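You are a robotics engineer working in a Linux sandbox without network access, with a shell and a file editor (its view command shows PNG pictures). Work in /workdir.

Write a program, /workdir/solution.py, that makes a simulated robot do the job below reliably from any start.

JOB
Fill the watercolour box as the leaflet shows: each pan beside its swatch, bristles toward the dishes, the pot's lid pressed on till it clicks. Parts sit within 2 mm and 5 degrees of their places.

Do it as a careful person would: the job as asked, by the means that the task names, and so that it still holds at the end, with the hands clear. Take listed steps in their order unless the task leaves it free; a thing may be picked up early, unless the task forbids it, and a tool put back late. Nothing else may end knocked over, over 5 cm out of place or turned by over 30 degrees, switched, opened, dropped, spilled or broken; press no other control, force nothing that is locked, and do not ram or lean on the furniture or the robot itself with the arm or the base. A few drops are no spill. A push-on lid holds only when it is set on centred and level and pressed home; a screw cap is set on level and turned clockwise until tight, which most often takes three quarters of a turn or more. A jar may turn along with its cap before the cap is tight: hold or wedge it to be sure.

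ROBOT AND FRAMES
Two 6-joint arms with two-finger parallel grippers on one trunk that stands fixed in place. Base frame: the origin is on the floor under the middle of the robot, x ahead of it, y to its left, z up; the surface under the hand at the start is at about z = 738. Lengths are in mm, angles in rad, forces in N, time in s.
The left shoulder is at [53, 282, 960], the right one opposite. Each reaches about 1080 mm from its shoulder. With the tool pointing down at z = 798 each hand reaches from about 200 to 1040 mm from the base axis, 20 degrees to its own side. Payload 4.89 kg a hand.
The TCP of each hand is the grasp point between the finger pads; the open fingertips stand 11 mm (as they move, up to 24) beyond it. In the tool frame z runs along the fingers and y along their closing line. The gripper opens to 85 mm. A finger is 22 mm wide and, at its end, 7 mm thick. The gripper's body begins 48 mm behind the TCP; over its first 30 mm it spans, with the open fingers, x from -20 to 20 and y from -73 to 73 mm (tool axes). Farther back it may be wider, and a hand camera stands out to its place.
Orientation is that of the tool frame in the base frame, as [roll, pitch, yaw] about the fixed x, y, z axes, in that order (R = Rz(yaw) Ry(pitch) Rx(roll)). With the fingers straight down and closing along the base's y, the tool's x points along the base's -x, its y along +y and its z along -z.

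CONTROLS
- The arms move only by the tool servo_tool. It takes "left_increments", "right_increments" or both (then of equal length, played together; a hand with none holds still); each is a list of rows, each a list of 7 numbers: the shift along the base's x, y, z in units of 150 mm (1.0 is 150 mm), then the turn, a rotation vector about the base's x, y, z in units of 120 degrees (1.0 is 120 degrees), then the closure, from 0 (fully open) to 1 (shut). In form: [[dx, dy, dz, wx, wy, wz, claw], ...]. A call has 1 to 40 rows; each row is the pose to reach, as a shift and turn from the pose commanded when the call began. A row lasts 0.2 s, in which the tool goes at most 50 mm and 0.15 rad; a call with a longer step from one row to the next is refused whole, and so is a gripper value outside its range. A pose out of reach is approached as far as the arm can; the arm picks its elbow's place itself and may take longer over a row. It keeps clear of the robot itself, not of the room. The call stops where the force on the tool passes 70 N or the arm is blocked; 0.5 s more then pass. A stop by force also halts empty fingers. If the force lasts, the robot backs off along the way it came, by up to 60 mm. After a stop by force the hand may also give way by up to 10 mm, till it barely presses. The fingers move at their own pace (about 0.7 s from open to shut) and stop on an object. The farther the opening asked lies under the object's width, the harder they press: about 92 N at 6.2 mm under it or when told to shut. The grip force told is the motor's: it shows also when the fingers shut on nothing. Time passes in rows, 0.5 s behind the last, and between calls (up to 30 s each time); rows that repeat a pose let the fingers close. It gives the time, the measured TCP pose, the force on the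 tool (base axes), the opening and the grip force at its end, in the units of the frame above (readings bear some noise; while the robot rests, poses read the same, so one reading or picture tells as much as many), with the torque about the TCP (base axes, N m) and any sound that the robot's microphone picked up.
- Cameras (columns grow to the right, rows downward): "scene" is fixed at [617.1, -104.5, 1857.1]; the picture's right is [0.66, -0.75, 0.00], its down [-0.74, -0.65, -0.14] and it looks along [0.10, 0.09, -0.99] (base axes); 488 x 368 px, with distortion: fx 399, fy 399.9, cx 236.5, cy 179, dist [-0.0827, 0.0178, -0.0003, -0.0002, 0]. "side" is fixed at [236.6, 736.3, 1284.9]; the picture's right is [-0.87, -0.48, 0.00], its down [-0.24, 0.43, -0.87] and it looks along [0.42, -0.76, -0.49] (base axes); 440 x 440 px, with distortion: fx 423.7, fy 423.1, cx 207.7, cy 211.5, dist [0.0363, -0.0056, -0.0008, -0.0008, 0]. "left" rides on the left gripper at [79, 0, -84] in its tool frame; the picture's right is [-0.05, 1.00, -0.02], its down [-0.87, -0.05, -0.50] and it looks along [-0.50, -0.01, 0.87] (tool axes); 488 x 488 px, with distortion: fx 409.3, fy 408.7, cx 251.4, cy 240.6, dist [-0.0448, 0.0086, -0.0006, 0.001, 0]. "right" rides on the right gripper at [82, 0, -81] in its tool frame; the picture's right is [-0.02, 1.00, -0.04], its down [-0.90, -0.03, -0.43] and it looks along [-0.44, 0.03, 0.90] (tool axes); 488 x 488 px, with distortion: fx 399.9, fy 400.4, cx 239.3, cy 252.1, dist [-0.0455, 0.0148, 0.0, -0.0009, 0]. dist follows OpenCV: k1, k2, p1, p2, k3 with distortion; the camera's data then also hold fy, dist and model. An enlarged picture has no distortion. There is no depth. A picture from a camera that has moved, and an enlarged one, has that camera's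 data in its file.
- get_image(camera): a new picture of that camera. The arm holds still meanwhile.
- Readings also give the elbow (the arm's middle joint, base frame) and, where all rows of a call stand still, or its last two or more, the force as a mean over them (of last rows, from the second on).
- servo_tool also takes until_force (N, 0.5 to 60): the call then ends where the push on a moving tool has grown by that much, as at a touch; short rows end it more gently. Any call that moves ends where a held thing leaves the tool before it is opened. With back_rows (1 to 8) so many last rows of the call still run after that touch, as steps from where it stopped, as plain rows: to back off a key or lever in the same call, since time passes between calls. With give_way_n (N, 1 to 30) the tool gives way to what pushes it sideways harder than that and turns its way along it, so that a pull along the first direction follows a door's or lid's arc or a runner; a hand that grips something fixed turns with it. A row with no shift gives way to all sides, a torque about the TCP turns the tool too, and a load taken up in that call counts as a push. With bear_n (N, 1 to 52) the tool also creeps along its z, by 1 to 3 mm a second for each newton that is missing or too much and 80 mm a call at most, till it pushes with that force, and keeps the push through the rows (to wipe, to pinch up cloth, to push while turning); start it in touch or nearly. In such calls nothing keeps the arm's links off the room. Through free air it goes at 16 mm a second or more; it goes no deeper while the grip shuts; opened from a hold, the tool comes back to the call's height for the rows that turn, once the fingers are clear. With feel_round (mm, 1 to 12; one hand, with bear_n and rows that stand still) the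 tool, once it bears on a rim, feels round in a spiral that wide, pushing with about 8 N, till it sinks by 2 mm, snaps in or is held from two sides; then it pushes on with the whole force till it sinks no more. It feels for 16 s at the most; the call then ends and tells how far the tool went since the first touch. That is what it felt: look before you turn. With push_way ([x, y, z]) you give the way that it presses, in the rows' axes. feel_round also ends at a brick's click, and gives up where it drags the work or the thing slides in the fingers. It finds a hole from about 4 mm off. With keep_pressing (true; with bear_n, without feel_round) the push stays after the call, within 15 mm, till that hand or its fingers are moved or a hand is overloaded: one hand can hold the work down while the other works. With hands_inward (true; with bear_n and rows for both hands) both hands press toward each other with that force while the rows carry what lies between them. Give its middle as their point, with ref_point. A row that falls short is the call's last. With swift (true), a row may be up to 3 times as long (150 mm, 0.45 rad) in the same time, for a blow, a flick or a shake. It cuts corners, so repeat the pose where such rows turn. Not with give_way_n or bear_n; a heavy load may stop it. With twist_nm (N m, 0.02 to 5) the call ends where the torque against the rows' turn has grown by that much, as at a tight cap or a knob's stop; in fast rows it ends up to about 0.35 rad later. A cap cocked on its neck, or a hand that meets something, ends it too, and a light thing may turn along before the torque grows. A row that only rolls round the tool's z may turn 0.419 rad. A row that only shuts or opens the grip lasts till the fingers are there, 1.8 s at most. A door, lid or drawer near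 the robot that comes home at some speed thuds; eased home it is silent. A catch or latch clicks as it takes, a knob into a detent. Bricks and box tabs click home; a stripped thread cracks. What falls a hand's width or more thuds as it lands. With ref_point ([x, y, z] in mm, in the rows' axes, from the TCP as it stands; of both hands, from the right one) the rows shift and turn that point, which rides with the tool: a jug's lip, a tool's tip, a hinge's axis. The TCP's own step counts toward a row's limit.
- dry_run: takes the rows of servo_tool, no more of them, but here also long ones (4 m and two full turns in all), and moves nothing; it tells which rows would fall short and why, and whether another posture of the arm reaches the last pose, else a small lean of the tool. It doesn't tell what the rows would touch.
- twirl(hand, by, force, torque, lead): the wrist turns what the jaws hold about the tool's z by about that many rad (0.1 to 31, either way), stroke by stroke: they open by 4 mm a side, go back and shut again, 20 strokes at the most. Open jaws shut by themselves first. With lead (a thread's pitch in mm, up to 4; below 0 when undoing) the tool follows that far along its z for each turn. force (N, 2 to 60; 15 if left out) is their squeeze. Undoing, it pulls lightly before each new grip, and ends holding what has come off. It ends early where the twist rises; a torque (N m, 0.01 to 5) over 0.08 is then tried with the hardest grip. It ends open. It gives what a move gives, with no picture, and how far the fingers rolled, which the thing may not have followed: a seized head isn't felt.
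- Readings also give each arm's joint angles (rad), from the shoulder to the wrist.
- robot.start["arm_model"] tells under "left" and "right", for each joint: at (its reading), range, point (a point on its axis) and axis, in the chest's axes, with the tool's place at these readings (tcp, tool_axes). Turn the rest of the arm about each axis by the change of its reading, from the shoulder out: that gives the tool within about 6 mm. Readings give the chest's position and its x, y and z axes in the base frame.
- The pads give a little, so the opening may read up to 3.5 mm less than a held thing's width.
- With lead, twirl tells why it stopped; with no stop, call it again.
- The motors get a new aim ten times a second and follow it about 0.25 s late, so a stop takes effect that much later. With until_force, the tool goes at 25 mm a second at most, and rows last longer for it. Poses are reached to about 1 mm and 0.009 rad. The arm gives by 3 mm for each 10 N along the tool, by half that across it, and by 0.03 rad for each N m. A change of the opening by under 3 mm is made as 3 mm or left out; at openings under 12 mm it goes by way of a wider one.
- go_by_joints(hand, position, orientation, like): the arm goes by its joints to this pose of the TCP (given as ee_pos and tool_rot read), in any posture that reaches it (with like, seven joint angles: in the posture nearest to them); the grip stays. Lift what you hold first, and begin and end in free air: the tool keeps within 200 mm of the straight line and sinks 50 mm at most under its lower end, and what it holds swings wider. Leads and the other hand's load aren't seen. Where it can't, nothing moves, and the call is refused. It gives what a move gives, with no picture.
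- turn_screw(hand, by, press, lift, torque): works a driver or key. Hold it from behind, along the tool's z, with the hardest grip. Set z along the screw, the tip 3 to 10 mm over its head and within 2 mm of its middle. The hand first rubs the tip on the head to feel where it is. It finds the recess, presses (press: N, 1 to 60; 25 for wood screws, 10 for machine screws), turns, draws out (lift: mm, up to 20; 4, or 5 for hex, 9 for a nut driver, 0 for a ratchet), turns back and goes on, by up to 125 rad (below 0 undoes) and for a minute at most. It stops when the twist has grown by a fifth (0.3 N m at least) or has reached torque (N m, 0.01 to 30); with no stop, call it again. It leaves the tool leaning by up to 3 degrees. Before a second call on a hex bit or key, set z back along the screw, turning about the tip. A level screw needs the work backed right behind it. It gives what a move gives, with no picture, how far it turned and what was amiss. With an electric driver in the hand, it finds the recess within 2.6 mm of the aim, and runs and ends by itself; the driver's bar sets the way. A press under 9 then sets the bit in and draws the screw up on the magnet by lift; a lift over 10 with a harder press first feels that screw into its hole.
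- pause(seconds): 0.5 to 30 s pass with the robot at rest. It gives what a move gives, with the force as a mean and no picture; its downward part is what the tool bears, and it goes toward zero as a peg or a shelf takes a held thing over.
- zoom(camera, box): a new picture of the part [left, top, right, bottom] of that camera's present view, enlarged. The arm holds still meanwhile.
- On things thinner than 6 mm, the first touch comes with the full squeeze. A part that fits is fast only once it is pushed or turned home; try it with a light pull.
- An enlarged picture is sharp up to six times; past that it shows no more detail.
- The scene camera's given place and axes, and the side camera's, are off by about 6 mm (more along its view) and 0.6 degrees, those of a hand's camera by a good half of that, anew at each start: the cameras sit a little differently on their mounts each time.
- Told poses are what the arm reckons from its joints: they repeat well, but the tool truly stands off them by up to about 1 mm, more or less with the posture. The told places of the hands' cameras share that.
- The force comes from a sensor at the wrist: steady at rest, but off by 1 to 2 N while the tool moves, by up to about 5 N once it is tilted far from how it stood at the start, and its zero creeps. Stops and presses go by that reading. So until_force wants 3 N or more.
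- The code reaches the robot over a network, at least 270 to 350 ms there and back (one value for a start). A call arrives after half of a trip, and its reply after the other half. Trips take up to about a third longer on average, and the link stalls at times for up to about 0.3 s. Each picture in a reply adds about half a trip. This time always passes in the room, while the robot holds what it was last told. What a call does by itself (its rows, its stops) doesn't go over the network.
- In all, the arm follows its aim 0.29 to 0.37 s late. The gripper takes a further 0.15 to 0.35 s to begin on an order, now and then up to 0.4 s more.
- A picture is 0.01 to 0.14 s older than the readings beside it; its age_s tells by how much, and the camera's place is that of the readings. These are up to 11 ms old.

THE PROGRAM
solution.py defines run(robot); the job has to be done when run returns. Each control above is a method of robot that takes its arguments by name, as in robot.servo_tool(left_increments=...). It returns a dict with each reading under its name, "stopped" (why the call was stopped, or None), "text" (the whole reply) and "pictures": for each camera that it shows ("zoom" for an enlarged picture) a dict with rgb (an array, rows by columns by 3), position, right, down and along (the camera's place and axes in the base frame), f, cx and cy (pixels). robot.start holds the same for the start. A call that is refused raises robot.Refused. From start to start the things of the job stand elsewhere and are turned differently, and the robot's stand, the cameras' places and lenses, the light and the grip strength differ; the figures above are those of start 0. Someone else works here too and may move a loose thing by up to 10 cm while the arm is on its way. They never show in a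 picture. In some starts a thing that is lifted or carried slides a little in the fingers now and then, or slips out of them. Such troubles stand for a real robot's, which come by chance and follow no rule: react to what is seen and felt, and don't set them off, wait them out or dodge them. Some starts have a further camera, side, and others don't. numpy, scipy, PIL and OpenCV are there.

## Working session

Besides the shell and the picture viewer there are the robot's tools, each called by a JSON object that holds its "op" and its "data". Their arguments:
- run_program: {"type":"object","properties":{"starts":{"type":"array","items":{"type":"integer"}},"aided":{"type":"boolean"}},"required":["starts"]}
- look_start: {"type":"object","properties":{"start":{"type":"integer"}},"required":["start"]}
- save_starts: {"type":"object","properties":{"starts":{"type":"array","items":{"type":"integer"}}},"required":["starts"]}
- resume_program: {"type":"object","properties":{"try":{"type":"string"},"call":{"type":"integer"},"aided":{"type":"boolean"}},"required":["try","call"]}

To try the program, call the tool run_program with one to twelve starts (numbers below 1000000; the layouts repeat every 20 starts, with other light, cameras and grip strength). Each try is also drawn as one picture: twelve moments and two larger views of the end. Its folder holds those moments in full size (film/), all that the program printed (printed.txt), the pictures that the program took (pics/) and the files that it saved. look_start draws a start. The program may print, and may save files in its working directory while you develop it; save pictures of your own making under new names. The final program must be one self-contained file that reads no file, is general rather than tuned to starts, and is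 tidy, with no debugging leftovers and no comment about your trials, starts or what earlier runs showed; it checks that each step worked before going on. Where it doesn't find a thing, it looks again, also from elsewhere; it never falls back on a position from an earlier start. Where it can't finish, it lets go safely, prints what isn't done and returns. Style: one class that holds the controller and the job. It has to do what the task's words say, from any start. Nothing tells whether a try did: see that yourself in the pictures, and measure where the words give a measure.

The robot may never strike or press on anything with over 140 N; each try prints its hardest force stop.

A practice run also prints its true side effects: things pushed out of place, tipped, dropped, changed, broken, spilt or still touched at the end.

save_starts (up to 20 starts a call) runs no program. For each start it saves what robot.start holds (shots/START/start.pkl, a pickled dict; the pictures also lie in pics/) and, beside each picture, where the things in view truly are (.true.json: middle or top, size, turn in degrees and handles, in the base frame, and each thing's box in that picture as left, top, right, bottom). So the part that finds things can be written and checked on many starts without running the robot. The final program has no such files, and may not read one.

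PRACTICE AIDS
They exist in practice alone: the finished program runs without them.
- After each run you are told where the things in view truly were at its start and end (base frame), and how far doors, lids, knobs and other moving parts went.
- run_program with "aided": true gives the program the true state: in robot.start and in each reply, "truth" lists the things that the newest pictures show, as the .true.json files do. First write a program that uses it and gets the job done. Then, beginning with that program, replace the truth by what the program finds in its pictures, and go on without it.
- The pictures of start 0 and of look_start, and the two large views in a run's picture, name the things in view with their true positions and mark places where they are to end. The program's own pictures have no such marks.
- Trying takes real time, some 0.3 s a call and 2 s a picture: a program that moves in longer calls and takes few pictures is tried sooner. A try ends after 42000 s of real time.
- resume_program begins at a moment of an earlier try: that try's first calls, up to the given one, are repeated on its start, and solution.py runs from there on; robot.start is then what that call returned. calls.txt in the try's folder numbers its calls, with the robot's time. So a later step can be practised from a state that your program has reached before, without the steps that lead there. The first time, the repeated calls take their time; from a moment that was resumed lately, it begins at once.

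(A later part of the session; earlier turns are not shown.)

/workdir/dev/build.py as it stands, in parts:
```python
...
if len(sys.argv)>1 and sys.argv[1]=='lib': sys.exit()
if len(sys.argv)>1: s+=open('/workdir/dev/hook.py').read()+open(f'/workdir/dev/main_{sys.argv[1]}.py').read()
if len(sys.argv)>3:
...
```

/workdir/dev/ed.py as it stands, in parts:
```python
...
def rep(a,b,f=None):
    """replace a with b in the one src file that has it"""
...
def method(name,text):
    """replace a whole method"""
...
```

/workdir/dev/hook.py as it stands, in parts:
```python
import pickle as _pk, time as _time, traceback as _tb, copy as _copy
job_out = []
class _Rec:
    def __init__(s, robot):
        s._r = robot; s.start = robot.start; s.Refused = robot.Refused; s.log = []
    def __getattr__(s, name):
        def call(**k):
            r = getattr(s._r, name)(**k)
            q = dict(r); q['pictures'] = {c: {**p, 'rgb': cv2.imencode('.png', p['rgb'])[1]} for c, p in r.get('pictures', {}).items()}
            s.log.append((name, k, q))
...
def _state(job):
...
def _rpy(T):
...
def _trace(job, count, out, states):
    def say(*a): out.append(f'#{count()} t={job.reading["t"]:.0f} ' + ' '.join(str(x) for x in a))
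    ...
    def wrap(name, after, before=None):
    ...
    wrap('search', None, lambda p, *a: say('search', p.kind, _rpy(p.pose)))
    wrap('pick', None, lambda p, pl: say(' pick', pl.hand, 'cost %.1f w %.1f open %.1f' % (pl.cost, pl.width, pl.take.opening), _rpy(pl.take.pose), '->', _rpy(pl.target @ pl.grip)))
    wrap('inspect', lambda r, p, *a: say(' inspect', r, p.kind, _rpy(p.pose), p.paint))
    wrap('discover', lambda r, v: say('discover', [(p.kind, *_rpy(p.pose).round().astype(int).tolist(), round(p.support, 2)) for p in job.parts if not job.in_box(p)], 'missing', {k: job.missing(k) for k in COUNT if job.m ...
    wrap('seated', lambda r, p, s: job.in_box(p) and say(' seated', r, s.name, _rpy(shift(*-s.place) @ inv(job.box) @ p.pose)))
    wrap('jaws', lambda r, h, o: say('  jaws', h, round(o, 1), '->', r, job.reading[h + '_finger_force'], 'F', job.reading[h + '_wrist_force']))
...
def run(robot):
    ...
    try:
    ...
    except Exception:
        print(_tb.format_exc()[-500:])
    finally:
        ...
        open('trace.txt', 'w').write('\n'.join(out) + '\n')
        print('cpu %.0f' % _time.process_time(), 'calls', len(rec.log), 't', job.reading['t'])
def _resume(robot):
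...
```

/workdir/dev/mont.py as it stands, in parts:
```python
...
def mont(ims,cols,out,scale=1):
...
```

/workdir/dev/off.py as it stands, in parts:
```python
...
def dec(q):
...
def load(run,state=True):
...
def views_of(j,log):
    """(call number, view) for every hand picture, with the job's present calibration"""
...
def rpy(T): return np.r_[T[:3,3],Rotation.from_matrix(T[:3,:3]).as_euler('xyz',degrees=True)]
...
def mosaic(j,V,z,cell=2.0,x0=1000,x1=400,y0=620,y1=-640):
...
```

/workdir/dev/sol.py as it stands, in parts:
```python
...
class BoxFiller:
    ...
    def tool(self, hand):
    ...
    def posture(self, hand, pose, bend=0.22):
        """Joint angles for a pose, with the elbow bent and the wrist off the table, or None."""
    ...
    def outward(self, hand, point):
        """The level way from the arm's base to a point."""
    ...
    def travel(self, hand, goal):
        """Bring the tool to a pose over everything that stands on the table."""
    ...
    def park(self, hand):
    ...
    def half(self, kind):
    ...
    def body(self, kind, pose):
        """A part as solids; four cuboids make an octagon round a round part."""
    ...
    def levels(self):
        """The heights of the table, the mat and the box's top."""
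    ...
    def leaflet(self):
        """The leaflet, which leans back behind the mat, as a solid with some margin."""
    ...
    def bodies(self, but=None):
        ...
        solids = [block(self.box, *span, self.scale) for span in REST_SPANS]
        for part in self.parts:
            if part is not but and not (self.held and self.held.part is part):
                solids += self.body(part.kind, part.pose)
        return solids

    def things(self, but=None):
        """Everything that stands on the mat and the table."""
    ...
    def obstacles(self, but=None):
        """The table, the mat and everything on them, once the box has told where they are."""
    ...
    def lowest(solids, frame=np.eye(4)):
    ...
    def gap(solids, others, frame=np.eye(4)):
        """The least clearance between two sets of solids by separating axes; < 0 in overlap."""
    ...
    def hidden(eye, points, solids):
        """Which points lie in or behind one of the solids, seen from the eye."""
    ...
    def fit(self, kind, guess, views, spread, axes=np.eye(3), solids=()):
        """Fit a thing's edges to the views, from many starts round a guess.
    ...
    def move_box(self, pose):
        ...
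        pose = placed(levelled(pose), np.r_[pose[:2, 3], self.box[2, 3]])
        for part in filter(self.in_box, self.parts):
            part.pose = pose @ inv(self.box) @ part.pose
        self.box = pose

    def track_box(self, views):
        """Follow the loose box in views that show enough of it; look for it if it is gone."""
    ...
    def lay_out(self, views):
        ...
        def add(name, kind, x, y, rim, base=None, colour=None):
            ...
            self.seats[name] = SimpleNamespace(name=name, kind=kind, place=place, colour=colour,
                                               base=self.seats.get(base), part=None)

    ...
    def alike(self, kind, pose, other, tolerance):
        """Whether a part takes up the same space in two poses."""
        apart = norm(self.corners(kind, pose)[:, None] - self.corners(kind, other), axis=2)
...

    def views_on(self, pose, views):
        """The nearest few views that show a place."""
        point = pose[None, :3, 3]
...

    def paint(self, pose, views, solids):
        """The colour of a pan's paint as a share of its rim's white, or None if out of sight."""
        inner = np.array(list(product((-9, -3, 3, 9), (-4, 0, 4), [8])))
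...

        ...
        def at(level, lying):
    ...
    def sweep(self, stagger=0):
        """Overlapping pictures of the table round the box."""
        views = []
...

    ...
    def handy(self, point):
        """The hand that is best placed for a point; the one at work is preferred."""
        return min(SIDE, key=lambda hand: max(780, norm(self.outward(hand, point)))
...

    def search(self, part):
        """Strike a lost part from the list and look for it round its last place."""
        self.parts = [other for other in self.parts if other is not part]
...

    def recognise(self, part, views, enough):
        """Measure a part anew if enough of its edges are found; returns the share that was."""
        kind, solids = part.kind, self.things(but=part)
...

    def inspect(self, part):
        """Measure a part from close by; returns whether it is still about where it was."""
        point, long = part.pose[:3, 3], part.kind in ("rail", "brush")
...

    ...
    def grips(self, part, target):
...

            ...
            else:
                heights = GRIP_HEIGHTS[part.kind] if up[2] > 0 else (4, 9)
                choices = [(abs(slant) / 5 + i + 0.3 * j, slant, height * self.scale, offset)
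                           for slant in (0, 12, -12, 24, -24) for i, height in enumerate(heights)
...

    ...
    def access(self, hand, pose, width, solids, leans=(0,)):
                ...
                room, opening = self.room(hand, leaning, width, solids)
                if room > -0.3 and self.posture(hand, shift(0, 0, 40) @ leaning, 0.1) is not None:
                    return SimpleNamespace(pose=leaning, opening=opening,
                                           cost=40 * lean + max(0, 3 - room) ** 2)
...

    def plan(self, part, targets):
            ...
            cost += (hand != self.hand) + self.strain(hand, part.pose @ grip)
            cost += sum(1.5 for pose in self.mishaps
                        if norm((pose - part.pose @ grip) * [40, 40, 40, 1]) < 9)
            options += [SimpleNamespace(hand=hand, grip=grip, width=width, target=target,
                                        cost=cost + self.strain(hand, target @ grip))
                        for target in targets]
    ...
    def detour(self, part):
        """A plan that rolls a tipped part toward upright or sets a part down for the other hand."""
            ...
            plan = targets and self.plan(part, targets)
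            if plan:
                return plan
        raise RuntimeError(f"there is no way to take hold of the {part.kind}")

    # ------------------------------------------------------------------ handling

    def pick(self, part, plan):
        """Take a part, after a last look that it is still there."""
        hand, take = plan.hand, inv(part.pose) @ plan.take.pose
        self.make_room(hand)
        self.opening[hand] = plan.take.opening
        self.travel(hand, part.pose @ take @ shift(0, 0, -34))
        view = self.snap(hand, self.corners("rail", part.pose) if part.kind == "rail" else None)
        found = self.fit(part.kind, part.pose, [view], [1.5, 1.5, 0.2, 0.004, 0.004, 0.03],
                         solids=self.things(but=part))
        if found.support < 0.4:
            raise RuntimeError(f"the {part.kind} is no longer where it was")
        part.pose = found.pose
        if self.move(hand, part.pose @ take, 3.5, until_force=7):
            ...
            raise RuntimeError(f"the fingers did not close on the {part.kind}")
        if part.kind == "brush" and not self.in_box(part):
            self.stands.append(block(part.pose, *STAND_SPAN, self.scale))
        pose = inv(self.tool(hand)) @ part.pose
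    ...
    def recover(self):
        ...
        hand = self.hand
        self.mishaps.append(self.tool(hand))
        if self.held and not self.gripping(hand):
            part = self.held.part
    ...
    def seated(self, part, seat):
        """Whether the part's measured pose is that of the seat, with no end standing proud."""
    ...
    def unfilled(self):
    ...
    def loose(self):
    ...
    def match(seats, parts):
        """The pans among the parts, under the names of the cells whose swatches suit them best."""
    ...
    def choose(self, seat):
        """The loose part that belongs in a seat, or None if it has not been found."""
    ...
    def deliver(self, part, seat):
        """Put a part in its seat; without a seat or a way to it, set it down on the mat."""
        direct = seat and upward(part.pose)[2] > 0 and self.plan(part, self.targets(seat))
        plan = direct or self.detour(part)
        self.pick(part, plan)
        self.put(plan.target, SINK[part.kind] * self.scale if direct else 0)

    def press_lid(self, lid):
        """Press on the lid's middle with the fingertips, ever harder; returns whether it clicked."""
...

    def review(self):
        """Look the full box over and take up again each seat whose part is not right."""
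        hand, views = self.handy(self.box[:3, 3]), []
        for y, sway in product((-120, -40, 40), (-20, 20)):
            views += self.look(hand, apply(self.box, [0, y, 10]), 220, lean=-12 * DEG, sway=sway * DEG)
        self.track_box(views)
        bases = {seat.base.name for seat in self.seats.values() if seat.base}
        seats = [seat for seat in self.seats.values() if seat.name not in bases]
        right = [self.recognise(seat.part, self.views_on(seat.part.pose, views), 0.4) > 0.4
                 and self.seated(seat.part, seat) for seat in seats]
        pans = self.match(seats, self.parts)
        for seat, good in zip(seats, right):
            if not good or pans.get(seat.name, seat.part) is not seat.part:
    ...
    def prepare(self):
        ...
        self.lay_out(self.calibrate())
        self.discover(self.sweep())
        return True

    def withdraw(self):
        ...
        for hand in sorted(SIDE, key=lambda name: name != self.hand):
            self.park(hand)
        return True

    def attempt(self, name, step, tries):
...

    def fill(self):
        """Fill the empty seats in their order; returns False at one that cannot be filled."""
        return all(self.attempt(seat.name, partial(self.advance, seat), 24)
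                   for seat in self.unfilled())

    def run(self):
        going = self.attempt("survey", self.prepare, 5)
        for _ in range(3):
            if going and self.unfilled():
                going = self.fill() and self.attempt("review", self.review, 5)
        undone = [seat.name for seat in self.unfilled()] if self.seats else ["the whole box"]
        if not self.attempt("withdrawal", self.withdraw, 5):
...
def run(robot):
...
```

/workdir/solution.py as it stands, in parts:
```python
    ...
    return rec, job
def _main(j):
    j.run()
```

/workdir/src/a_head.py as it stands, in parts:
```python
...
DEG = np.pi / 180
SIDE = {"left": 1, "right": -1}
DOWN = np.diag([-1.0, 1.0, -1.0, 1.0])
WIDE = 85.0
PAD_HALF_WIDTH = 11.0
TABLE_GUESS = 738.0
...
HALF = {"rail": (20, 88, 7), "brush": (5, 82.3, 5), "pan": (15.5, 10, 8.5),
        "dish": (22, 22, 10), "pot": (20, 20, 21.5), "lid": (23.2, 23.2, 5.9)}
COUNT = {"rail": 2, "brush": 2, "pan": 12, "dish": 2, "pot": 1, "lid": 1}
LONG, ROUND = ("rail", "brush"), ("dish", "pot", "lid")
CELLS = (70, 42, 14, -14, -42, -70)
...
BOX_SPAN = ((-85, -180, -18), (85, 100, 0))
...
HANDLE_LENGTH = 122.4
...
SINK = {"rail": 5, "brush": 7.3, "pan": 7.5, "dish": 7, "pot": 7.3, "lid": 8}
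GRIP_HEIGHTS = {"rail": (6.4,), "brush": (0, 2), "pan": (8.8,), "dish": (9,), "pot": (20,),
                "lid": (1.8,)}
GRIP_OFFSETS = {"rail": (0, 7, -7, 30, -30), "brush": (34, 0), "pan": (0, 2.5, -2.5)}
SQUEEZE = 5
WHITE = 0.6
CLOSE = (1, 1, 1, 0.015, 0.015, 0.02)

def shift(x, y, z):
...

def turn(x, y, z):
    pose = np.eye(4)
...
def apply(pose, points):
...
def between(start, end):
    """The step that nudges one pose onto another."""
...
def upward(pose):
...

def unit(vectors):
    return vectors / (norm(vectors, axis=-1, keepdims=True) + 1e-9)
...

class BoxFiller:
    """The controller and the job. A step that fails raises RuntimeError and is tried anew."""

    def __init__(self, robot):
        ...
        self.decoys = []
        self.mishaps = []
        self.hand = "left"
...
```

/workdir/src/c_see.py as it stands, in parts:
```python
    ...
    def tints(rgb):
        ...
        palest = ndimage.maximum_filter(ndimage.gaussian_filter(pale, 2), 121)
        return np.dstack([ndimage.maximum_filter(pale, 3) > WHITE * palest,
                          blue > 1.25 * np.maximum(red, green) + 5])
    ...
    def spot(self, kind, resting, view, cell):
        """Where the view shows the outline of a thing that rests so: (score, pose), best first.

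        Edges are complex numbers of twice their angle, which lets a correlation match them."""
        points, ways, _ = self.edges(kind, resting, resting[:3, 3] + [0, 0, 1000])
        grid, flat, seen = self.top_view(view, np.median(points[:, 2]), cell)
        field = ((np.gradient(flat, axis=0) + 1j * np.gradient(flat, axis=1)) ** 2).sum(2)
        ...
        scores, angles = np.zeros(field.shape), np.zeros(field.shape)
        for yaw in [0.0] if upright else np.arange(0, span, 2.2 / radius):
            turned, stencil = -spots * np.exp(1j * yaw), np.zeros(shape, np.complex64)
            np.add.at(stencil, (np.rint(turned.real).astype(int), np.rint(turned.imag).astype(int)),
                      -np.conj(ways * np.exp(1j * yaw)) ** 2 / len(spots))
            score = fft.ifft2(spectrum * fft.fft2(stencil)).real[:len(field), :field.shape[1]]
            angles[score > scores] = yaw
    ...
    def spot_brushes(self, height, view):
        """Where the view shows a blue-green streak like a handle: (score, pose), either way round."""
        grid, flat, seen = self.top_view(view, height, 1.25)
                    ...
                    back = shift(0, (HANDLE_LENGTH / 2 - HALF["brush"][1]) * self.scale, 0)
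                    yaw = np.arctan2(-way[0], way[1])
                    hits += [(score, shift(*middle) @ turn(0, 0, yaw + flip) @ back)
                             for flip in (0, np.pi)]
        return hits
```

```bash
cd /workdir && cat > src/e_parts.py <<'E'
    # ------------------------------------------------------------------ finding parts

    def missing(self, kind):
        return COUNT[kind] - sum(part.kind == kind for part in self.parts)

    def strike(self, part):
        self.parts = [other for other in self.parts if other is not part]

    def in_box(self, pose):
        x, y, _ = apply(inv(self.box), pose[:3, 3]) / self.scale
        return BOX_SPAN[0][0] < x < BOX_SPAN[1][0] and BOX_SPAN[0][1] < y < BOX_SPAN[1][1]

    def corners(self, kind, pose, margin=0.0):
        return apply(pose, np.array(list(product((-1, 1), repeat=3))) * (self.half(kind) + margin))

    def alike(self, kind, pose, other, tolerance):
        """Whether a part takes up the same space in two poses."""
        one, two = (np.c_[at[:3, :3] * HALF[kind] @ at[:3, :3].T, at[:3, 3]] for at in (pose, other))
        return norm(one - two) < tolerance

    def doubted(self, part):
        """Whether closer looks have more than once failed to find a part in this pose."""
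        return sum(self.alike(part.kind, part.pose, pose, 3) for pose in self.decoys) > 1

    def views_on(self, pose, views):
        """The nearest few views that show a place."""
        point = pose[None, :3, 3]
        seeing = [view for view in views if self.shows(view, point, [self.leaflet()])[0]]
        return sorted(seeing, key=lambda view: norm(view.pose[:3, 3] - point))[:5]

    def paint(self, pose, views, solids):
        """The colour of a pan's paint as a share of its rim's white, or None if out of sight."""
        inner = np.array(list(product((-9, -3, 3, 9), (-4, 0, 4), [8])))
        rim = np.vstack(self.rectangle((0, 0, 7.5), 14.9, 9.4, 2))
        rims = [rim[:, :3] + np.cross(rim[:, 3:6], [0, 0, 0.4 * out]) for out in range(-2, 3)]
        inner, rims = apply(pose, inner * self.scale), apply(pose, np.multiply(rims, self.scale))
        shares = []
        for view in views:
            colour, seen = self.colour(view, inner, solids), self.shows(view, rims[2], solids)
            facing = unit(view.pose[:3, 3] - pose[:3, 3]) @ pose[:3, 2] > 0.2
            if facing and colour is not None and seen.sum() > 8:
                band = self.sample(view.rgb, self.project(view, rims[:, seen]))
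                white = band[band.min(2).argmax(0), np.arange(seen.sum())]
                shares.append(colour / (np.median(white, axis=0) + 1))
        return np.median(shares, axis=0) if shares else None

    def tinted(self, kind, pose, views, solids=()):
        """The share of a small part's upper face or rim that is white, or blue for the lid."""
        if kind in LONG:
            return 1.0
        up, arc = upward(pose), np.linspace(0, 2 * np.pi, 32, endpoint=False)[:, None]
        ring = np.cos(arc) * np.roll(up, 1) + np.sin(arc) * np.roll(up, 2)
        if kind == "pan":
            ring /= np.abs(ring).max(1, keepdims=True)
        points = apply(pose, (ring * (0.95 if up[2] > 0 else 0.55) + 0.95 * up) * self.half(kind))
        shares = []
        for view in views:
            pixels = np.int32(self.project(view, points[self.shows(view, points, solids)]) + 0.5)
            shares += list(view.tints[pixels[:, 1], pixels[:, 0], int(kind == "lid")])
        return np.mean(shares) if shares else 0.0

    @staticmethod
    def leeway(kind, wide):
        """How far a part may be from a guess, along and about its own axes."""
        lever = np.hypot(np.roll(HALF[kind], 1), np.roll(HALF[kind], 2))
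        if wide:
            return [3, 3, 3, *np.minimum(0.25, 7 / lever)]
        return [2, 2, 1.6, *np.minimum([0.025, 0.025, 0.07], 2.6 / lever)]

    def measure(self, kind, guess, views, solids):
        """Refine a part's pose; try it turned over too, and a rail shifted by a cell."""
        def refined(pose):
            result = self.fit(kind, pose, views, CLOSE, solids=solids)
            if kind == "pan":
                result.paint = self.paint(result.pose, views, solids)
            elif kind != "rail":
                result.pose = unspun(result.pose, 1 if kind == "brush" else 2)
            return result

        found = refined(guess)
        if kind == "pan":
            return min(found, refined(found.pose @ OVER),
                       key=lambda result: 0.85 if result.paint is None else result.paint.min())
        butt = (2 * HALF["brush"][1] - HANDLE_LENGTH) * self.scale
        pitch = (CELLS[0] - CELLS[1]) * self.scale
        changes = {"brush": [shift(0, butt, 0) @ turn(0, 0, np.pi)],
                   "rail": [OVER] + [shift(0, way * pitch, 0) for way in (1, 1, -1, -1)]}
        for change in changes.get(kind, [OVER]):
            other = refined(found.pose @ change)
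            if all((other.support - luck) * other.count > (found.support - luck) * found.count + 8
                   for luck in ((0.35,) if kind == "brush" else (0.12, 0.5))):
                found = other
        return found

    def sightings(self, kind, views):
        """Where a part of this kind may be, the likeliest first: (pose, the eye that saw it)."""
        _, mat, top = self.levels()
        lyings = [np.eye(4), turn(np.pi / 2, 0, 0), turn(0, np.pi / 2, 0)]
        lyings, hits, distinct = lyings[:{"pan": 3, "pot": 2}.get(kind, 1)], [], []
        for view, lying in product(views, lyings):
            box_in_sight = self.shows(view, self.edges("box", self.box, view.pose[:3, 3])[0]).any()
            for level in (mat - 5, top + 9)[:1 + box_in_sight]:
                resting = shift(0, 0, level - self.lowest(self.body(kind, lying))) @ lying
                spotted = (self.spot_brushes(level + 12, view) if kind == "brush"
                           else self.spot(kind, resting, view, 2.5 if kind == "rail" else 1.25))
                hits += [(score * self.tinted(kind, pose, [view]), pose, view.pose[:3, 3])
                         for score, pose in spotted[:80] if self.in_box(pose) == (level > top)]
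        for score, pose, eye in sorted(hits, key=lambda hit: -hit[0])[:600]:
            if score > 0.1 and not any(self.alike(kind, pose, other, 6) for other, _ in distinct):
                distinct.append((pose, eye))
        return distinct

    def restings(self, kind, pose, eye, wide):
        """The poses along a line of sight in which a part could lie; if wide, tilted ones too."""
        solids, (table, _, top), up = self.obstacles(), self.levels(), upward(pose)
        crest, step = apply(pose, up * self.half(kind)), (2 if wide else 1) * self.scale * 10 / 3
        ray = (crest - eye) / (crest[2] - eye[2])
        for one, two in product((0, 1.4, -1.4) if wide else (0,), repeat=2):
            tilt = (one * np.roll(up, 1) + two * np.roll(up, 2)) * self.leeway(kind, wide)[3:]
            lying = shift(*crest) @ turn(*pose[:3, :3] @ tilt) @ shift(*-crest) @ pose
            for level in np.arange(table, top + 45, step):
                guess = shift(*ray * (level - self.lowest(self.body(kind, lying)))) @ lying
                sunk, raised = 7 * self.in_box(guess), 9 * (kind == "brush")
                if -sunk - step / 2 < self.gap(self.body(kind, guess), solids) < raised + step / 2:
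                    yield guess

    def locate(self, kind, guesses, views, wide, solids):
        """The best fit of a part from these guesses."""
        fits = [self.fit(kind, guess, views, self.leeway(kind, wide), guess[:3, :3], solids)
                for guess in guesses]
        best = max(fits, key=lambda result: result.evidence)
        return self.measure(kind, best.pose, views, solids) if best.support > 0.3 else best

    def candidates(self, kind, sightings, views, wide):
        """Parts measured at the best sightings that no listed part accounts for, while any lack."""
        tries = 20 + 2 * self.missing(kind)
        for pose, eye in sightings:
            if not tries or not self.missing(kind):
                return
            known = [solid for part in self.parts if not self.in_box(part.pose)
                     for solid in self.body(part.kind, part.pose)]
            if self.hidden(eye, pose[None, :3, 3], known)[0] or any(
                    self.alike(kind, pose, part.pose, 4) for part in self.parts):
                continue
            near, solids = self.views_on(pose, views), self.things()
            guesses = list(self.restings(kind, pose, eye, wide))
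            if guesses and len(near) > 1:
                tries -= 1
                part = self.locate(kind, guesses, near, wide, solids)
                if part.support > 0.42 and self.tinted(kind, part.pose, near, solids) > 0.75:
                    yield part

    def admit(self, part):
        """List a part if one of its kind is missing and there is room for it."""
        sunk = shift(0, 0, 5 * self.in_box(part.pose))
        free = self.gap(self.body(part.kind, part.pose), self.obstacles(), sunk) > -4.5
        if free and self.missing(part.kind) and not self.doubted(part):
            self.parts.append(part)

    def discover(self, views):
        """List the missing parts that the views show: plain cases first, then the best others."""
        sightings = {kind: self.sightings(kind, views) for kind in COUNT if self.missing(kind)}
        unsure = []
        for wide, kind in product((False, True), sightings):
            for part in self.candidates(kind, sightings[kind], views, wide):
                if part.support > 0.62:
                    self.admit(part)
                else:
                    unsure.append(part)
        for part in sorted(unsure, key=lambda result: -result.evidence):
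            self.admit(part)

    def sweep(self, stagger=0):
        """Overlapping pictures of the table round the box."""
        views = []
        for hand in sorted(SIDE, key=lambda name: name != self.hand):
            for column, y in enumerate((60, 200, 320, 440)):
                rows = (-280, -170, -60, 50, 160)[:4 if column == 0 else 5]
                for x in rows[::1 if column % 2 else -1]:
                    point = apply(self.mat, [x - stagger, (y + stagger) * SIDE[hand] - 40, -18])
                    views += self.look(hand, point, 290, lean=-6 * DEG)
        return views

    def handy(self, point):
        """The hand that is best placed for a point; the one at work is preferred."""
        return min(SIDE, key=lambda hand: max(780, norm(self.outward(hand, point)))
                   - 0.3 * SIDE[hand] * point[1] + 130 * (hand != self.hand))

    def search(self, part):
        """Strike a lost part from the list and look for it round its last place."""
        self.strike(part)
        point = np.r_[part.pose[:2, 3], self.levels()[1]]
        hand, views = self.handy(point), []
        for x, y in ((0, 0), (-70, -70), (-70, 70), (60, 70), (60, -70)):
            views += self.look(hand, point + [x, y, 0], 290, lean=-12 * DEG)
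        self.take_stock(views)

    def recognise(self, part, views, enough):
        """Measure a part anew if enough of its edges are found; returns the share that was."""
        solids = self.things(but=part)
        found = self.locate(part.kind, [part.pose], views, False, solids)
        if found.support < 0.6:
            rough = self.locate(part.kind, [part.pose] * 3, views, True, solids)
            found = rough if rough.support > found.support + 0.08 else found
        if found.support > enough:
            part.pose, part.paint = found.pose, found.paint
        return found.support

    def inspect(self, part):
        """Measure a part from close by; returns whether it is still about where it was."""
        point, long = part.pose[:3, 3], part.kind in LONG
        hand, views = self.handy(point), []
        for angles in ((0, 0, 20), (0, 0, -20), (0, 28, 0), (60, 0, -10), (-60, 0, 10), (0, -15, 0)):
            views += self.look(hand, point, 240 if long else 175, *np.multiply(angles, DEG),
                               self.corners(part.kind, part.pose, 12) if long else None)
            if len(views) < 2 + long:
                continue
            if self.in_box(part.pose):
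                self.track_box(views)
            enough = 0.58 if len(views) == 2 else 0.45
            support = self.recognise(part, views, enough)
            if not 0.3 < support <= enough:
                return support > enough
        return False

E
python - <<'E'
import sys; sys.path.insert(0,'dev')
from ed import *
rep('''def unit(vectors):''','''def unspun(pose, axis):
    """The pose turned about one of its own axes till the next one points as far up as it can."""
    return pose @ turn(*np.eye(3)[axis] * np.arctan2(pose[2, axis - 1], pose[2, (axis + 1) % 3]))


def unit(vectors):''')
rep('''WIDE = 85.0
''','''OVER = np.diag([1.0, -1.0, -1.0, 1.0])
WIDE = 85.0
''')
rep('''WHITE = 0.6
''','')
rep('WHITE * palest','0.6 * palest')
rep('''        points, ways, _ = self.edges(kind, resting, resting[:3, 3] + [0, 0, 1000])
''','''        points, ways, senses = self.edges(kind, resting, resting[:3, 3] + [0, 0, 1000])
        outlines = [slice(None)] if kind == "box" else senses == np.unique(senses)[:, None]
''')
rep('''        for yaw in [0.0] if upright else np.arange(0, span, 2.2 / radius):
            turned, stencil = -spots * np.exp(1j * yaw), np.zeros(shape, np.complex64)
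            np.add.at(stencil, (np.rint(turned.real).astype(int), np.rint(turned.imag).astype(int)),
                      -np.conj(ways * np.exp(1j * yaw)) ** 2 / len(spots))
''','''        for yaw, outline in product([0] if upright else np.arange(0, span, 2.2 / radius), outlines):
            turned, stencil = -spots[outline] * np.exp(1j * yaw), np.zeros(shape, np.complex64)
            np.add.at(stencil, (np.rint(turned.real).astype(int), np.rint(turned.imag).astype(int)),
                      -np.conj(ways[outline] * np.exp(1j * yaw)) ** 2 / len(turned))
''')
rep('''"""Where the view shows the outline of a thing that rests so: (score, pose), best first.''','''"""Where the view shows an outline of a thing that rests so: (score, pose), best first.''')
rep('''like a handle: (score, pose), either way round."""''','''like a brush's handle: (score, pose)."""''')
rep('''                    yaw = np.arctan2(-way[0], way[1])
                    hits += [(score, shift(*middle) @ turn(0, 0, yaw + flip) @ back)
                             for flip in (0, np.pi)]
''','''                    yaw = np.arctan2(-way[0], way[1])
                    hits.append((score, shift(*middle) @ turn(0, 0, yaw) @ back))
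''')
rep('''        for part in filter(self.in_box, self.parts):
            part.pose = pose @ inv(self.box) @ part.pose
''','''        for part in self.parts:
            if self.in_box(part.pose):
                part.pose = pose @ inv(self.box) @ part.pose
''')
rep('''GRIP_HEIGHTS = {"rail": (6.4,), "brush": (0, 2), "pan": (8.8,), "dish": (9,), "pot": (20,),
                "lid": (1.8,)}''','''GRIP_HEIGHTS = {"rail": (6.4, 9.5), "brush": (0, 2, 3.5), "pan": (8.8, 11, 13), "dish": (9, 14),
                "pot": (20, 30), "lid": (1.8, 6)}''')
rep('''else (4, 9)
                choices = [(abs(slant) / 5 + i + 0.3 * j, slant''','''else (4, 9, 13)
                choices = [(abs(slant) / 5 + 5 * i + 0.3 * j, slant''')
rep('''                if room > -0.3 and self.posture(hand, shift(0, 0, 40) @ leaning, 0.1) is not None:
''','''                if room > -0.3 and all(self.posture(hand, near, 0.1) is not None
                                       for near in (shift(0, 0, 40) @ leaning, leaning @ HOVER)):
''')
rep('''def turn(x, y, z):''','''def turn(x, y, z):''')
rep('''self.travel(hand, part.pose @ take @ shift(0, 0, -34))''','''self.travel(hand, part.pose @ take @ HOVER)''')
rep('''

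class BoxFiller:''','''

HOVER = shift(0, 0, -34)


class BoxFiller:''')
rep('''            cost += sum(1.5 for pose in self.mishaps
''','''            cost += sum(1.5 for pose in self.tried_grips
''')
rep('''        self.mishaps = []''','''        self.tried_grips = []''')
rep('''        self.mishaps.append(self.tool(hand))
''','')
rep('''            options += [SimpleNamespace(hand=hand, grip=grip, width=width, target=target,
''','''            options += [SimpleNamespace(part=part, hand=hand, grip=grip, width=width, target=target,
''')
rep('''            if plan:
                return plan
        raise RuntimeError(f"there is no way to take hold of the {part.kind}")
''','''            if plan:
                return plan
        return None

    def way_round(self, part):
        """A detour for a part, or else for a loose one beside it that may keep the fingers off."""
        def apart(other):
            return self.gap(self.body(part.kind, part.pose), self.body(other.kind, other.pose))

        for other in sorted(self.loose(), key=apart):
            plan = apart(other) < 14 and self.detour(other)
            if plan:
                return plan
        raise RuntimeError(f"there is no way to take hold of the {part.kind}")
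''')
rep('''    def pick(self, part, plan):
        """Take a part, after a last look that it is still there."""
        hand, take = plan.hand, inv(part.pose) @ plan.take.pose
''','''    def pick(self, plan):
        """Take a part, after a last look that it is still there."""
        hand, part, take = plan.hand, plan.part, inv(plan.part.pose) @ plan.take.pose
        self.tried_grips.append(part.pose @ plan.grip)
''')
rep('''        if found.support < 0.4:
            raise RuntimeError(f"the {part.kind} is no longer where it was")''','''        if found.support < 0.4:
            self.decoys.append(part.pose)
            raise RuntimeError(f"the {part.kind} is no longer where it was")''')
rep('''and not self.in_box(part):
            self.stands''','''and not self.in_box(part.pose):
            self.stands''')
rep('''        plan = direct or self.detour(part)
        self.pick(part, plan)
''','''        plan = direct or self.way_round(part)
        self.pick(plan)
''')
method('advance','''
    def strays(self, seat):
        """The parts, but for the one that a seat wants, that lie in the box out of their place."""
        chosen = [(self.choose(other), other) for other in self.unfilled()]
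        kept = [id(part) for part, home in chosen if part and (home is seat or self.seated(part, home))]
        return [part for part in self.loose() if self.in_box(part.pose) and id(part) not in kept]

    def advance(self, seat):
        """Do the next thing that a seat needs."""
        part = max(self.strays(seat), default=self.choose(seat), key=lambda stray: stray.pose[2, 3])
        if part is None:
            self.take_stock(self.sweep(self.random.uniform(-40, 40)))
            self.decoys.clear()
        elif self.doubted(part) or not self.inspect(part):
            self.decoys.append(part.pose)
            self.search(part)
        elif any(stray is part for stray in self.strays(seat)):
            self.deliver(part, None)
        elif self.choose(seat) is part:
            if not self.seated(part, seat):
                self.deliver(part, seat)
            elif seat.kind != "lid" or self.clicked:
                seat.part = part
            elif not self.press_lid(part):
                self.deliver(part, seat)

    def take_stock(self, views):
        """Check all that the views show: reopen upset seats, strike lost parts, find missing ones."""
        self.track_box(views)
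        seats = {id(seat.part): seat for seat in self.seats.values()}
        for part in self.parts:
            near, seat = self.views_on(part.pose, views), seats.get(id(part))
            if len(near) < 3 or (seat and seat.kind in ("rail", "pot")):
                continue
            support = self.recognise(part, near, 0.45)
            if seat and (support < 0.4 or not self.seated(part, seat)):
                print(f"{seat.name}: to be looked at again")
                seat.part = None
            elif support < 0.33:
                self.strike(part)
        self.discover(views)
''')
method('review','''
    def review(self):
        """Look the full box over and reopen each seat whose part is not right."""
        hand, views = self.handy(self.box[:3, 3]), []
        for y, sway in product((-120, -40, 40), (-20, 20)):
            views += self.look(hand, apply(self.box, [0, y, 10]), 220, 0, -12 * DEG, sway * DEG)
        self.take_stock(views)
        for name, pan in self.match(self.seats.values(), self.parts).items():
            if self.seats[name].part is not pan:
                self.seats[name].part = None
        return True
''')
method('fill','''
    def fill(self):
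        """Work at the first empty seat till none is left; returns False if one uses up its turns."""
        while self.unfilled():
            seat = self.unfilled()[0]
            seat.turns += 1
            if seat.turns > 30:
                return False
            self.attempt(seat.name, partial(self.advance, seat))
        return True
''')
method('attempt','''
    def attempt(self, name, step, tries=1):
        """Take a step, recovering after each failure; returns whether it got through."""
        for _ in range(tries):
            for action in (step, self.recover, self.recover, self.recover):
                try:
                    action()
                except (RuntimeError, ValueError, self.robot.Refused) as trouble:
                    print(f"{name}: {trouble}")
                    continue
                if action is step:
                    return True
                break
        return False
''')
rep('''                self.seats[name].part = None
        return True
''','''                self.seats[name].part = None
''')
rep('''        self.discover(self.sweep())
        return True
''','''        self.discover(self.sweep())
''')
rep('''            self.park(hand)
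        return True
''','''            self.park(hand)
''')
rep('''base=self.seats.get(base), part=None)''','''base=self.seats.get(base), part=None, turns=0)''')
E
cat > dev/ev.py <<'E'
"""evaluate discover() on logged sweeps against the truth"""
import os; os.environ['OMP_NUM_THREADS']=os.environ['OPENBLAS_NUM_THREADS']='1'
import sys,re; sys.path.insert(0,'/workdir/dev')
from off import *
cv2.setNumThreads(1)
def truth(run):
    n=int(run.split('start')[1]); n=n if n<40 else n%20; out={}
    for f in glob.glob(f'/workdir/shots/{n}/pics/*.true.json'):
        for t in json.load(open(f))['things']: out[tuple(t['centre'])]=t['name']
    return [(name.split()[-1],name.split()[0],np.array(m)) for m,name in out.items()]
def sweep_of(run):
    j,log=load(run); st=j.states; c=min(st); j.__dict__.update(st[c]); j.parts=[]
    V=views_of(j,log[:c])
    k=max(i for i,v in enumerate(V) if abs(abs(rpy(v.tool)[5])-180)>40)
    return j,V[k+1:]
def one(run):
    j,V=sweep_of(run); T=truth(run); f=j.locate; n={}
    def g(k,a,b,w,s): n[k+'W'*w]=n.get(k+'W'*w,0)+1; return f(k,a,b,w,s)
    j.locate=g; t=time.time(); j.discover(V); t=time.time()-t
    pickle.dump(([],j.parts),open(f'/tmp/parts_{run}.pkl','wb'))
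    ok=lambda p:any(k==p.kind and norm(m-p.pose[:3,3])<4 for k,_,m in T)
    s=f'{run} {t:.0f}s '+' '.join(f'{k}{v}' for k,v in n.items())
    for k,n,m in T:
        if not any(p.kind==k and norm(m-p.pose[:3,3])<4 for p in j.parts): s+=f'\n   MISSED {n} {k} {m} '
    for p in j.parts:
        if p.kind in('rail','pan','dish') and not ok(p): s+=f'\n   JUNK {p.kind} {rpy(p.pose).round()} {p.support:.2f} {p.evidence:.0f}'
    s+=' | '+' '.join('%.2f'%(min([p.support for p in j.parts if p.kind==k]) if not j.missing(k) else 0) for k in COUNT)
    return s
if __name__=='__main__':
    from multiprocessing import Pool
    for s in Pool(2).imap(one,sys.argv[1:]): print(s,flush=True)
E
timeout 570 python dev/ev.py 014_start{1,2,3,9,11,14,16,4}
```

```text
014_start1 158s rail2 brush4 pan44 dish24 pot22 lid4 brushW4 panW44 dishW24 potW22 lidW4 | 0.64 0.48 0.49 0.48 0.58 0.58
014_start2 76s rail2 brush4 pan44 dish5 pot3 lid2 brushW4 panW26 lidW1
   MISSED grey pan [ 593. -215.  756.] 
   JUNK pan [1019.  443.  752.   48.   14.   75.] 0.49 27 | 0.71 0.47 0.49 0.72 0.79 0.82
014_start3 108s rail2 brush5 pan44 dish5 pot1 lid1 brushW5 panW40 | 0.69 0.47 0.49 0.63 0.69 0.77
014_start9 75s rail4 brush5 pan44 dish3 pot5 lid1 brushW5 panW22 | 0.77 0.54 0.62 0.74 0.80 0.78
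014_start11 88s rail4 brush6 pan44 dish7 pot22 lid3 brushW6 panW1 potW22 lidW3 | 0.62 0.46 0.63 0.65 0.52 0.58
014_start14 90s rail2 brush3 pan44 dish5 pot1 lid1 brushW3 panW42
   MISSED grey pan [ 850. -347.  754.]  | 0.74 0.45 0.00 0.73 0.75 0.87
014_start16 76s rail2 brush5 pan44 dish3 pot1 lid1 brushW4 panW26
   MISSED grey pan [ 806. -134.  761.]  | 0.80 0.61 0.00 0.76 0.70 0.78
014_start4 44s rail2 brush3 pan44 dish2 pot3 lid1 brushW2 panW2 | 0.75 0.59 0.66 0.75 0.78 0.79
```

```bash
cd /workdir && cat > /tmp/e9.py <<'E'
import sys; sys.path.insert(0,'/workdir/dev')
from ev import *
ims=[]
for run in sys.argv[1:]:
    j,V=sweep_of(run); T=truth(run); S=j.sightings('pan',V)
    print(len(S),[(n,min([i for i,(p,e) in enumerate(S) if norm(p[:2,3]-m[:2])<6 and p[2,2]>.9],default=-1)) for k,n,m in T if k=='pan'])
    j.parts=pickle.load(open(f'/tmp/parts_{run}.pkl','rb'))[1]
    im=mosaic(j,V,j.levels()[1]+10,x0=1100,x1=340)
    for i,(p,e) in enumerate(S[:200]):
        c=(int((620-p[1,3])/2),int((1100-p[0,3])/2)); cv2.circle(im,c,2,(0,0,255) if p[2,2]>.9 else (255,0,0) if abs(p[2,1])>.9 else (0,255,255),-1)
    ims.append(im)
mont(ims,2,'v/a.png')
E
python /tmp/e9.py 014_start16 014_start2
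```

```text
427 [('blue', 13), ('red', 27), ('black', 1), ('beige', 10), ('yellow', 0), ('teal', 28), ('pink', 11), ('brown', 9), ('green', 12), ('grey', 69), ('orange', 5), ('purple', 14)]
438 [('blue', 28), ('red', 3), ('black', 10), ('beige', -1), ('yellow', 0), ('teal', 14), ('pink', 4), ('brown', 2), ('green', 6), ('grey', 102), ('orange', 7), ('purple', 12)]
```

View /workdir/v/a.png

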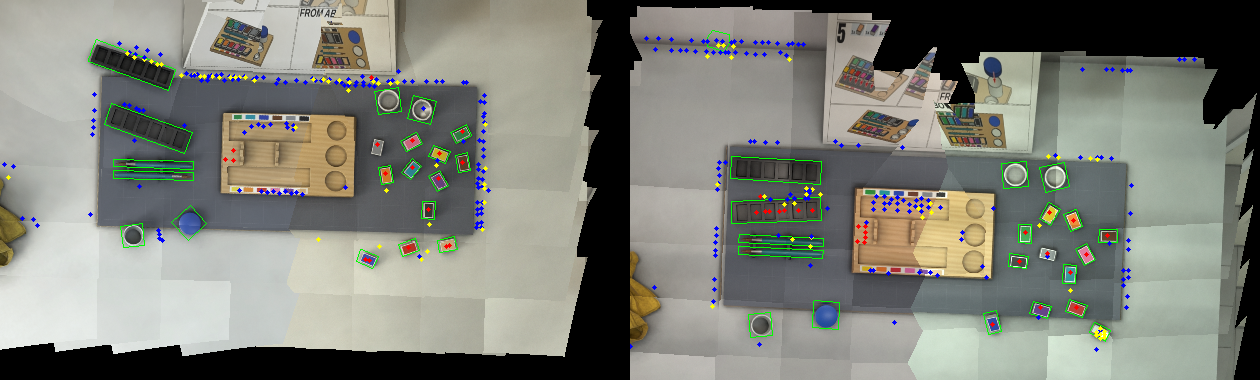

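```bash
cd /workdir && python - <<'E'
import sys; sys.path.insert(0,'dev')
from ed import *
method('spot','''
    @staticmethod
    def correlate(field, spots, ways, yaws):
        """Where a field of edges holds an outline: (score, index, yaw).

        Places and ways are complex numbers, and so are edges, with twice their angle. The
        score is that of the lengthwise or of the crosswise edges, whichever is less."""
        shape = [fft.next_fast_len(int(n + np.abs(spots).max()) + 2) for n in field.shape]
        spectrum, lengthwise = fft.fft2(field, shape), np.abs(ways.real) > 0.7
        scores, angles = np.zeros(field.shape), np.zeros(field.shape)

        def turned(yaw):
            at = spots * np.exp(1j * yaw)
            return np.array([at.real, at.imag]), -np.conj(ways * np.exp(1j * yaw)) ** 2

        for yaw in yaws:
            (places, edges), stencil = turned(yaw), np.zeros(shape, np.complex64)
            np.add.at(stencil, tuple(np.rint(-places).astype(int)), edges / len(edges))
            score = fft.ifft2(spectrum * fft.fft2(stencil)).real[:len(field), :field.shape[1]]
            angles[score > scores] = yaw
            scores = np.maximum(scores, score)
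        for index in zip(*np.nonzero((scores == ndimage.maximum_filter(scores, 7)) & (scores > 0.2))):
            places, edges = turned(angles[index])
            match = (edges * ndimage.map_coordinates(field, (places.T + index).T, order=1)).real
            yield min(match[lengthwise].mean(), match[~lengthwise].mean()), index, angles[index]

    def spot(self, kind, resting, view, cell):
        """Where the view shows an outline of a thing that rests so: (score, pose), best first."""
        points, ways, senses = self.edges(kind, resting, resting[:3, 3] + [0, 0, 1000])
        grid, flat, seen = self.top_view(view, np.median(points[:, 2]), cell)
        field = ((np.gradient(flat, axis=0) + 1j * np.gradient(flat, axis=1)) ** 2).sum(2)
        field *= seen / (ndimage.maximum_filter(np.abs(field), 5) + view.faint ** 2)
        field = ndimage.gaussian_filter(np.complex64(field), 0.7)
        spots, ways = points @ [1, 1j, 0] / cell, ways @ [1, 1j, 0]
        span = 2 * np.pi if kind == "box" else 0.01 if kind in ROUND and resting[2, 2] > 0.9 else np.pi
        yaws = np.arange(0, span, 2.2 / np.abs(spots).max())
        outlines = [slice(None)] if kind == "box" else senses == np.unique(senses)[:, None]
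        hits = [(score, shift(*grid[index][:2], 0) @ turn(0, 0, yaw) @ resting) for outline in outlines
                for score, index, yaw in self.correlate(field, spots[outline], ways[outline], yaws)]
        return sorted(hits, key=lambda hit: -hit[0])
''')
method('candidates','''
    def candidates(self, kind, sightings, views, wide):
        """Parts measured at the best sightings that nothing known accounts for, while any lack."""
        tries, found = 25 + 2 * self.missing(kind), []
        for pose, eye in sightings:
            if not tries or not self.missing(kind):
                return
            known = [solid for part in self.parts + found if not self.in_box(part.pose)
                     for solid in self.body(part.kind, part.pose)]
            if self.hidden(eye, pose[None, :3, 3], known)[0] or any(
                    self.alike(kind, pose, part.pose, 4) for part in self.parts + found):
                continue
            near, solids = self.views_on(pose, views), self.things()
            guesses = list(self.restings(kind, pose, eye, wide))
            if guesses and len(near) > 1:
                tries -= 1
                part = self.locate(kind, guesses, near, wide, solids)
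                if (part.support > 0.42 and part.evidence > 30
                        and self.tinted(kind, part.pose, near, solids) > 0.75):
                    found.append(part)
                    yield part
''')
rep("if score > 0.1 and not any","if score > 0.15 and not any")
E
timeout 570 python dev/ev.py 014_start{1,2,3,9,11,14,16,4,34,15} 012_start{5,10}
```

```text
014_start1 166s rail2 brush2 pan49 dish29 pot27 lid1 brushW2 panW49 dishW29 potW27 lidW1 | 0.64 0.48 0.50 0.48 0.58 0.59
014_start2 91s rail7 brush2 pan49 dish7 pot1 lid1 railW1 brushW2 panW29 lidW1 | 0.71 0.48 0.52 0.72 0.79 0.82
014_start3 111s rail4 brush2 pan49 dish7 pot1 lid1 railW1 brushW3 panW45 | 0.72 0.47 0.49 0.63 0.69 0.77
014_start9 39s rail5 brush2 pan12 dish2 pot2 lid1 railW1 brushW2 | 0.77 0.54 0.62 0.74 0.80 0.78
014_start11 77s rail3 brush2 pan49 dish7 pot27 lid5 brushW2 panW1 potW27 lidW1 | 0.62 0.46 0.62 0.65 0.53 0.57
014_start14 96s rail2 brush2 pan49 dish5 pot1 lid1 brushW2 panW47 | 0.74 0.45 0.51 0.73 0.75 0.87
014_start16 87s rail2 brush2 pan49 dish3 pot1 lid1 brushW1 panW29 | 0.80 0.61 0.59 0.76 0.70 0.78
014_start4 41s rail2 brush2 pan49 dish2 pot3 lid1 brushW1 panW1 | 0.75 0.59 0.66 0.75 0.78 0.79
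014_start34 78s rail2 brush2 pan49 dish4 pot1 lid1 brushW2 panW29 | 0.77 0.55 0.57 0.71 0.73 0.87
014_start15 99s rail2 brush2 pan49 dish4 pot1 lid1 brushW2 panW33 | 0.64 0.49 0.58 0.74 0.84 0.87
```

```bash
cd /workdir && python - <<'E'
import sys; sys.path.insert(0,'dev')
from ed import *
rep('''        tries, found = 25 + 2 * self.missing(kind), []
''','''        lacking = self.missing(kind)
        tries, found = 25 + 2 * lacking, []
''')
rep('''                    found.append(part)
                    yield part
''','''                    found.append(part)
                    tries = tries if len(found) < lacking else min(tries, 5)
                    yield part
''')
s=open('dev/hook.py').read()
s=s.replace('''lambda p, pl: say(' pick', pl.hand,''','''lambda pl: say(' pick', pl.hand, pl.part.kind,''')
s=s.replace("if not job.in_box(p)]","if not job.in_box(p.pose)]").replace("job.in_box(p) and","job.in_box(p.pose) and")
a=s.index("    wrap('discover'"); b=s.index("    wrap('seated'")
s=s[:a]+'''    had = []
    def pre(v): states[-count()] = _state(job); had[:] = job.parts
    wrap('discover', lambda r, v: say('discover', [(p.kind, *_rpy(p.pose).round().astype(int).tolist(), round(p.support, 2)) for p in job.parts if not any(p is q for q in had)], 'missing', {k: job.missing(k) for k in COUNT if job.missing(k)}), pre)
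    wrap('strike', None, lambda p: say('strike', p.kind, _rpy(p.pose)))
    wrap('take_stock', None)
    globals()['print'] = lambda *a: say('PRINT', *a)
'''+s[b:]
s=s.replace("        print(_tb.format_exc()[-500:])","        _print(_tb.format_exc()[-500:])").replace("        print('cpu %.0f'","        _print(out[-1][:90], 'cpu %.0f'").replace("job_out = []","job_out = []; _print = print")
s=s.replace("            r = getattr(s._r, name)(**k)\n","            if s.meddle: k = s.meddle(name, k)\n            r = getattr(s._r, name)(**k)\n").replace("s.log = []","s.log = []; s.meddle = None")
open('dev/hook.py','w').write(s)
open('dev/main_drop.py','w').write('''def _main(j):
    import sys
    rng = np.random.default_rng(int(j.robot.start["pictures"]["scene"]["rgb"].sum()) + 1); done = set()
    def meddle(name, k):
        if name != "servo_tool" or not j.held or sys._getframe(3).f_code.co_name != "travel" or sys._getframe(4).f_code.co_name != "put": return k
        seat = j.unfilled()[0]
        if seat.name in done: return k
        done.add(seat.name)
        if rng.random() > (0.45 if seat.kind == "pan" else 0.7): return k
        key = j.held.hand + "_increments"; rows = k[key]; n = int(len(rows) * rng.uniform(0.3, 0.85))
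        rows = [list(r) for r in (rows + [rows[-1]] * 4)[:n + 3]]
        for r in rows[n:]: r[6] = 1 - (j.held.width + 7) / WIDE
        job_out[0].append(f"#{len(j.robot.log)} DROP {seat.name}")
        return {**k, key: rows}
    j.robot.meddle = meddle
    lay = j.lay_out
    def lay_out(v):
        lay(v)
        for s in j.seats.values(): s.turns = 16
    j.lay_out = lay_out
    j.run()
''')
E
python dev/build.py drop && python -m pyflakes solution.py 2>&1 | head; timeout 500 python dev/ev.py 014_start{1,3} 012_start{5,10}
```

```text
python3.13: No module named pyflakes
014_start1 77s rail2 brush2 pan18 dish7 pot6 lid1 brushW2 panW18 dishW7 potW6 lidW1 | 0.64 0.48 0.50 0.47 0.58 0.58
014_start3 71s rail4 brush2 pan17 dish7 pot1 lid1 railW1 brushW3 panW15 | 0.72 0.47 0.49 0.63 0.69 0.77
012_start5 68s rail2 brush2 pan17 dish8 pot5 lid1 brushW2 panW13 dishW6 lidW1 | 0.68 0.46 0.55 0.58 0.66 0.62
012_start10 54s rail2 brush2 pan49 dish2 pot1 lid1 panW18 | 0.86 0.63 0.55 0.72 0.79 0.90
```

```bash
cd /workdir && cat > /tmp/e10.py <<'E'
import sys; sys.path.insert(0,'/workdir/dev')
from off import *
j,log=load('014_start11'); V=views_of(j,log[-40:])[-6:]; j.tried_grips=[]
t=time.time(); j.take_stock(V); print('stock',round(time.time()-t),[s.name for s in j.unfilled()])
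for n in ('far brush','near brush','lid','middle dish'): print(n,rpy(shift(*-j.seats[n].place)@inv(j.box)@j.seats[n].part.pose))
for n in ('far pan 3','near dish','near brush','lid'): j.strike(j.seats[n].part); j.seats[n].part=None
t=time.time(); j.take_stock(V); print('stock',round(time.time()-t),{k:j.missing(k) for k in COUNT},[(s.name,j.choose(s) and j.seated(j.choose(s),s)) for s in j.unfilled()], len(j.strays(j.unfilled()[0])))
for p in j.loose():
    t=time.time(); pl=j.way_round(p); print(p.kind,pl.part.kind,round(pl.cost,1),round(time.time()-t,1))
v=j.make_view(j.robot.start['pictures']['scene']); print([(round(s,2),rpy(p).round()) for s,p in j.spot('box',shift(0,0,765),v,4.0)[:2]],rpy(j.box))
mont([v.rgb[...,::-1] for v in V[2:5:2]],2,'v/a.png')
E
python /tmp/e10.py; cat > /tmp/e11.py <<'E'
import sys; sys.path.insert(0,'/workdir/dev')
from off import *
for r in sorted(glob.glob('runs/01[24]_*')):
    j,log=load(r[5:]); q=[dec(q) for n,k,q in log[:12] if k.get('camera')=='scene'][0]
    h=j.spot('box',shift(0,0,765),j.make_view(q['pictures']['scene']),4.0)
    V=views_of(j,log[:12])[0]; g=j.spot('box',shift(0,0,765),V,2.5)
    print(r[9:],[(round(float(s),2),int(norm(between(p,j.mat)*[1,1,0,0,0,57]))) for s,p in h[:2]+g[:2]])
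E
python /tmp/e11.py
```

```text
stock 3 []
far brush [ 0.56 -0.38 -0.34 -0.07 -0.   -0.06]
near brush [ 0.54 -0.82 -0.48 -0.17 -0.   -0.03]
lid [-0.18 -0.58 -0.91  0.   -0.53 51.77]
middle dish [-0.4  -0.18 -0.19 -0.   -0.3   5.82]
stock 8 {'rail': 0, 'brush': 0, 'pan': 0, 'dish': 0, 'pot': 0, 'lid': 0} [('near brush', np.True_), ('far pan 3', np.True_), ('near dish', np.True_), ('lid', np.True_)] 0
brush brush 1.6 0.1
pan pan 0.6 0.3
dish dish 0.0 0.3
lid lid 0.0 0.3
[(np.float64(0.12), array([674.,  36., 765.,   0.,   0.,   8.])), (np.float64(0.12), array([ 686.,  -44.,  765.,    0.,    0., -173.]))] [673.77  35.12 762.65   0.     0.     6.25]
start1 [(0.17, 13), (0.13, 188), (0.35, 2), (0.18, 27)]
start10 [(0.18, 16), (0.14, 193), (-0.1, 285), (-0.11, 234)]
start5 [(0.2, 9), (0.15, 193), (0.22, 5), (0.12, 196)]
start1 [(0.17, 13), (0.13, 189), (0.35, 0), (0.19, 194)]
start11 [(0.12, 1), (0.11, 196), (0.33, 2), (0.18, 27)]
start14 [(0.15, 10), (0.12, 195), (0.3, 0), (0.14, 24)]
start15 [(0.22, 2), (0.14, 28)]
start16 [(0.13, 197), (0.24, 3), (0.14, 24)]
start2 [(0.2, 4), (0.15, 194), (-0.02, 260), (-0.06, 426)]
start3 [(0.21, 5), (0.05, 212)]
start34 [(0.17, 12), (0.15, 195), (0.25, 2), (0.16, 24)]
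start4 [(0.19, 8), (0.15, 192)]
start9 [(0.19, 18), (0.16, 189)]
```

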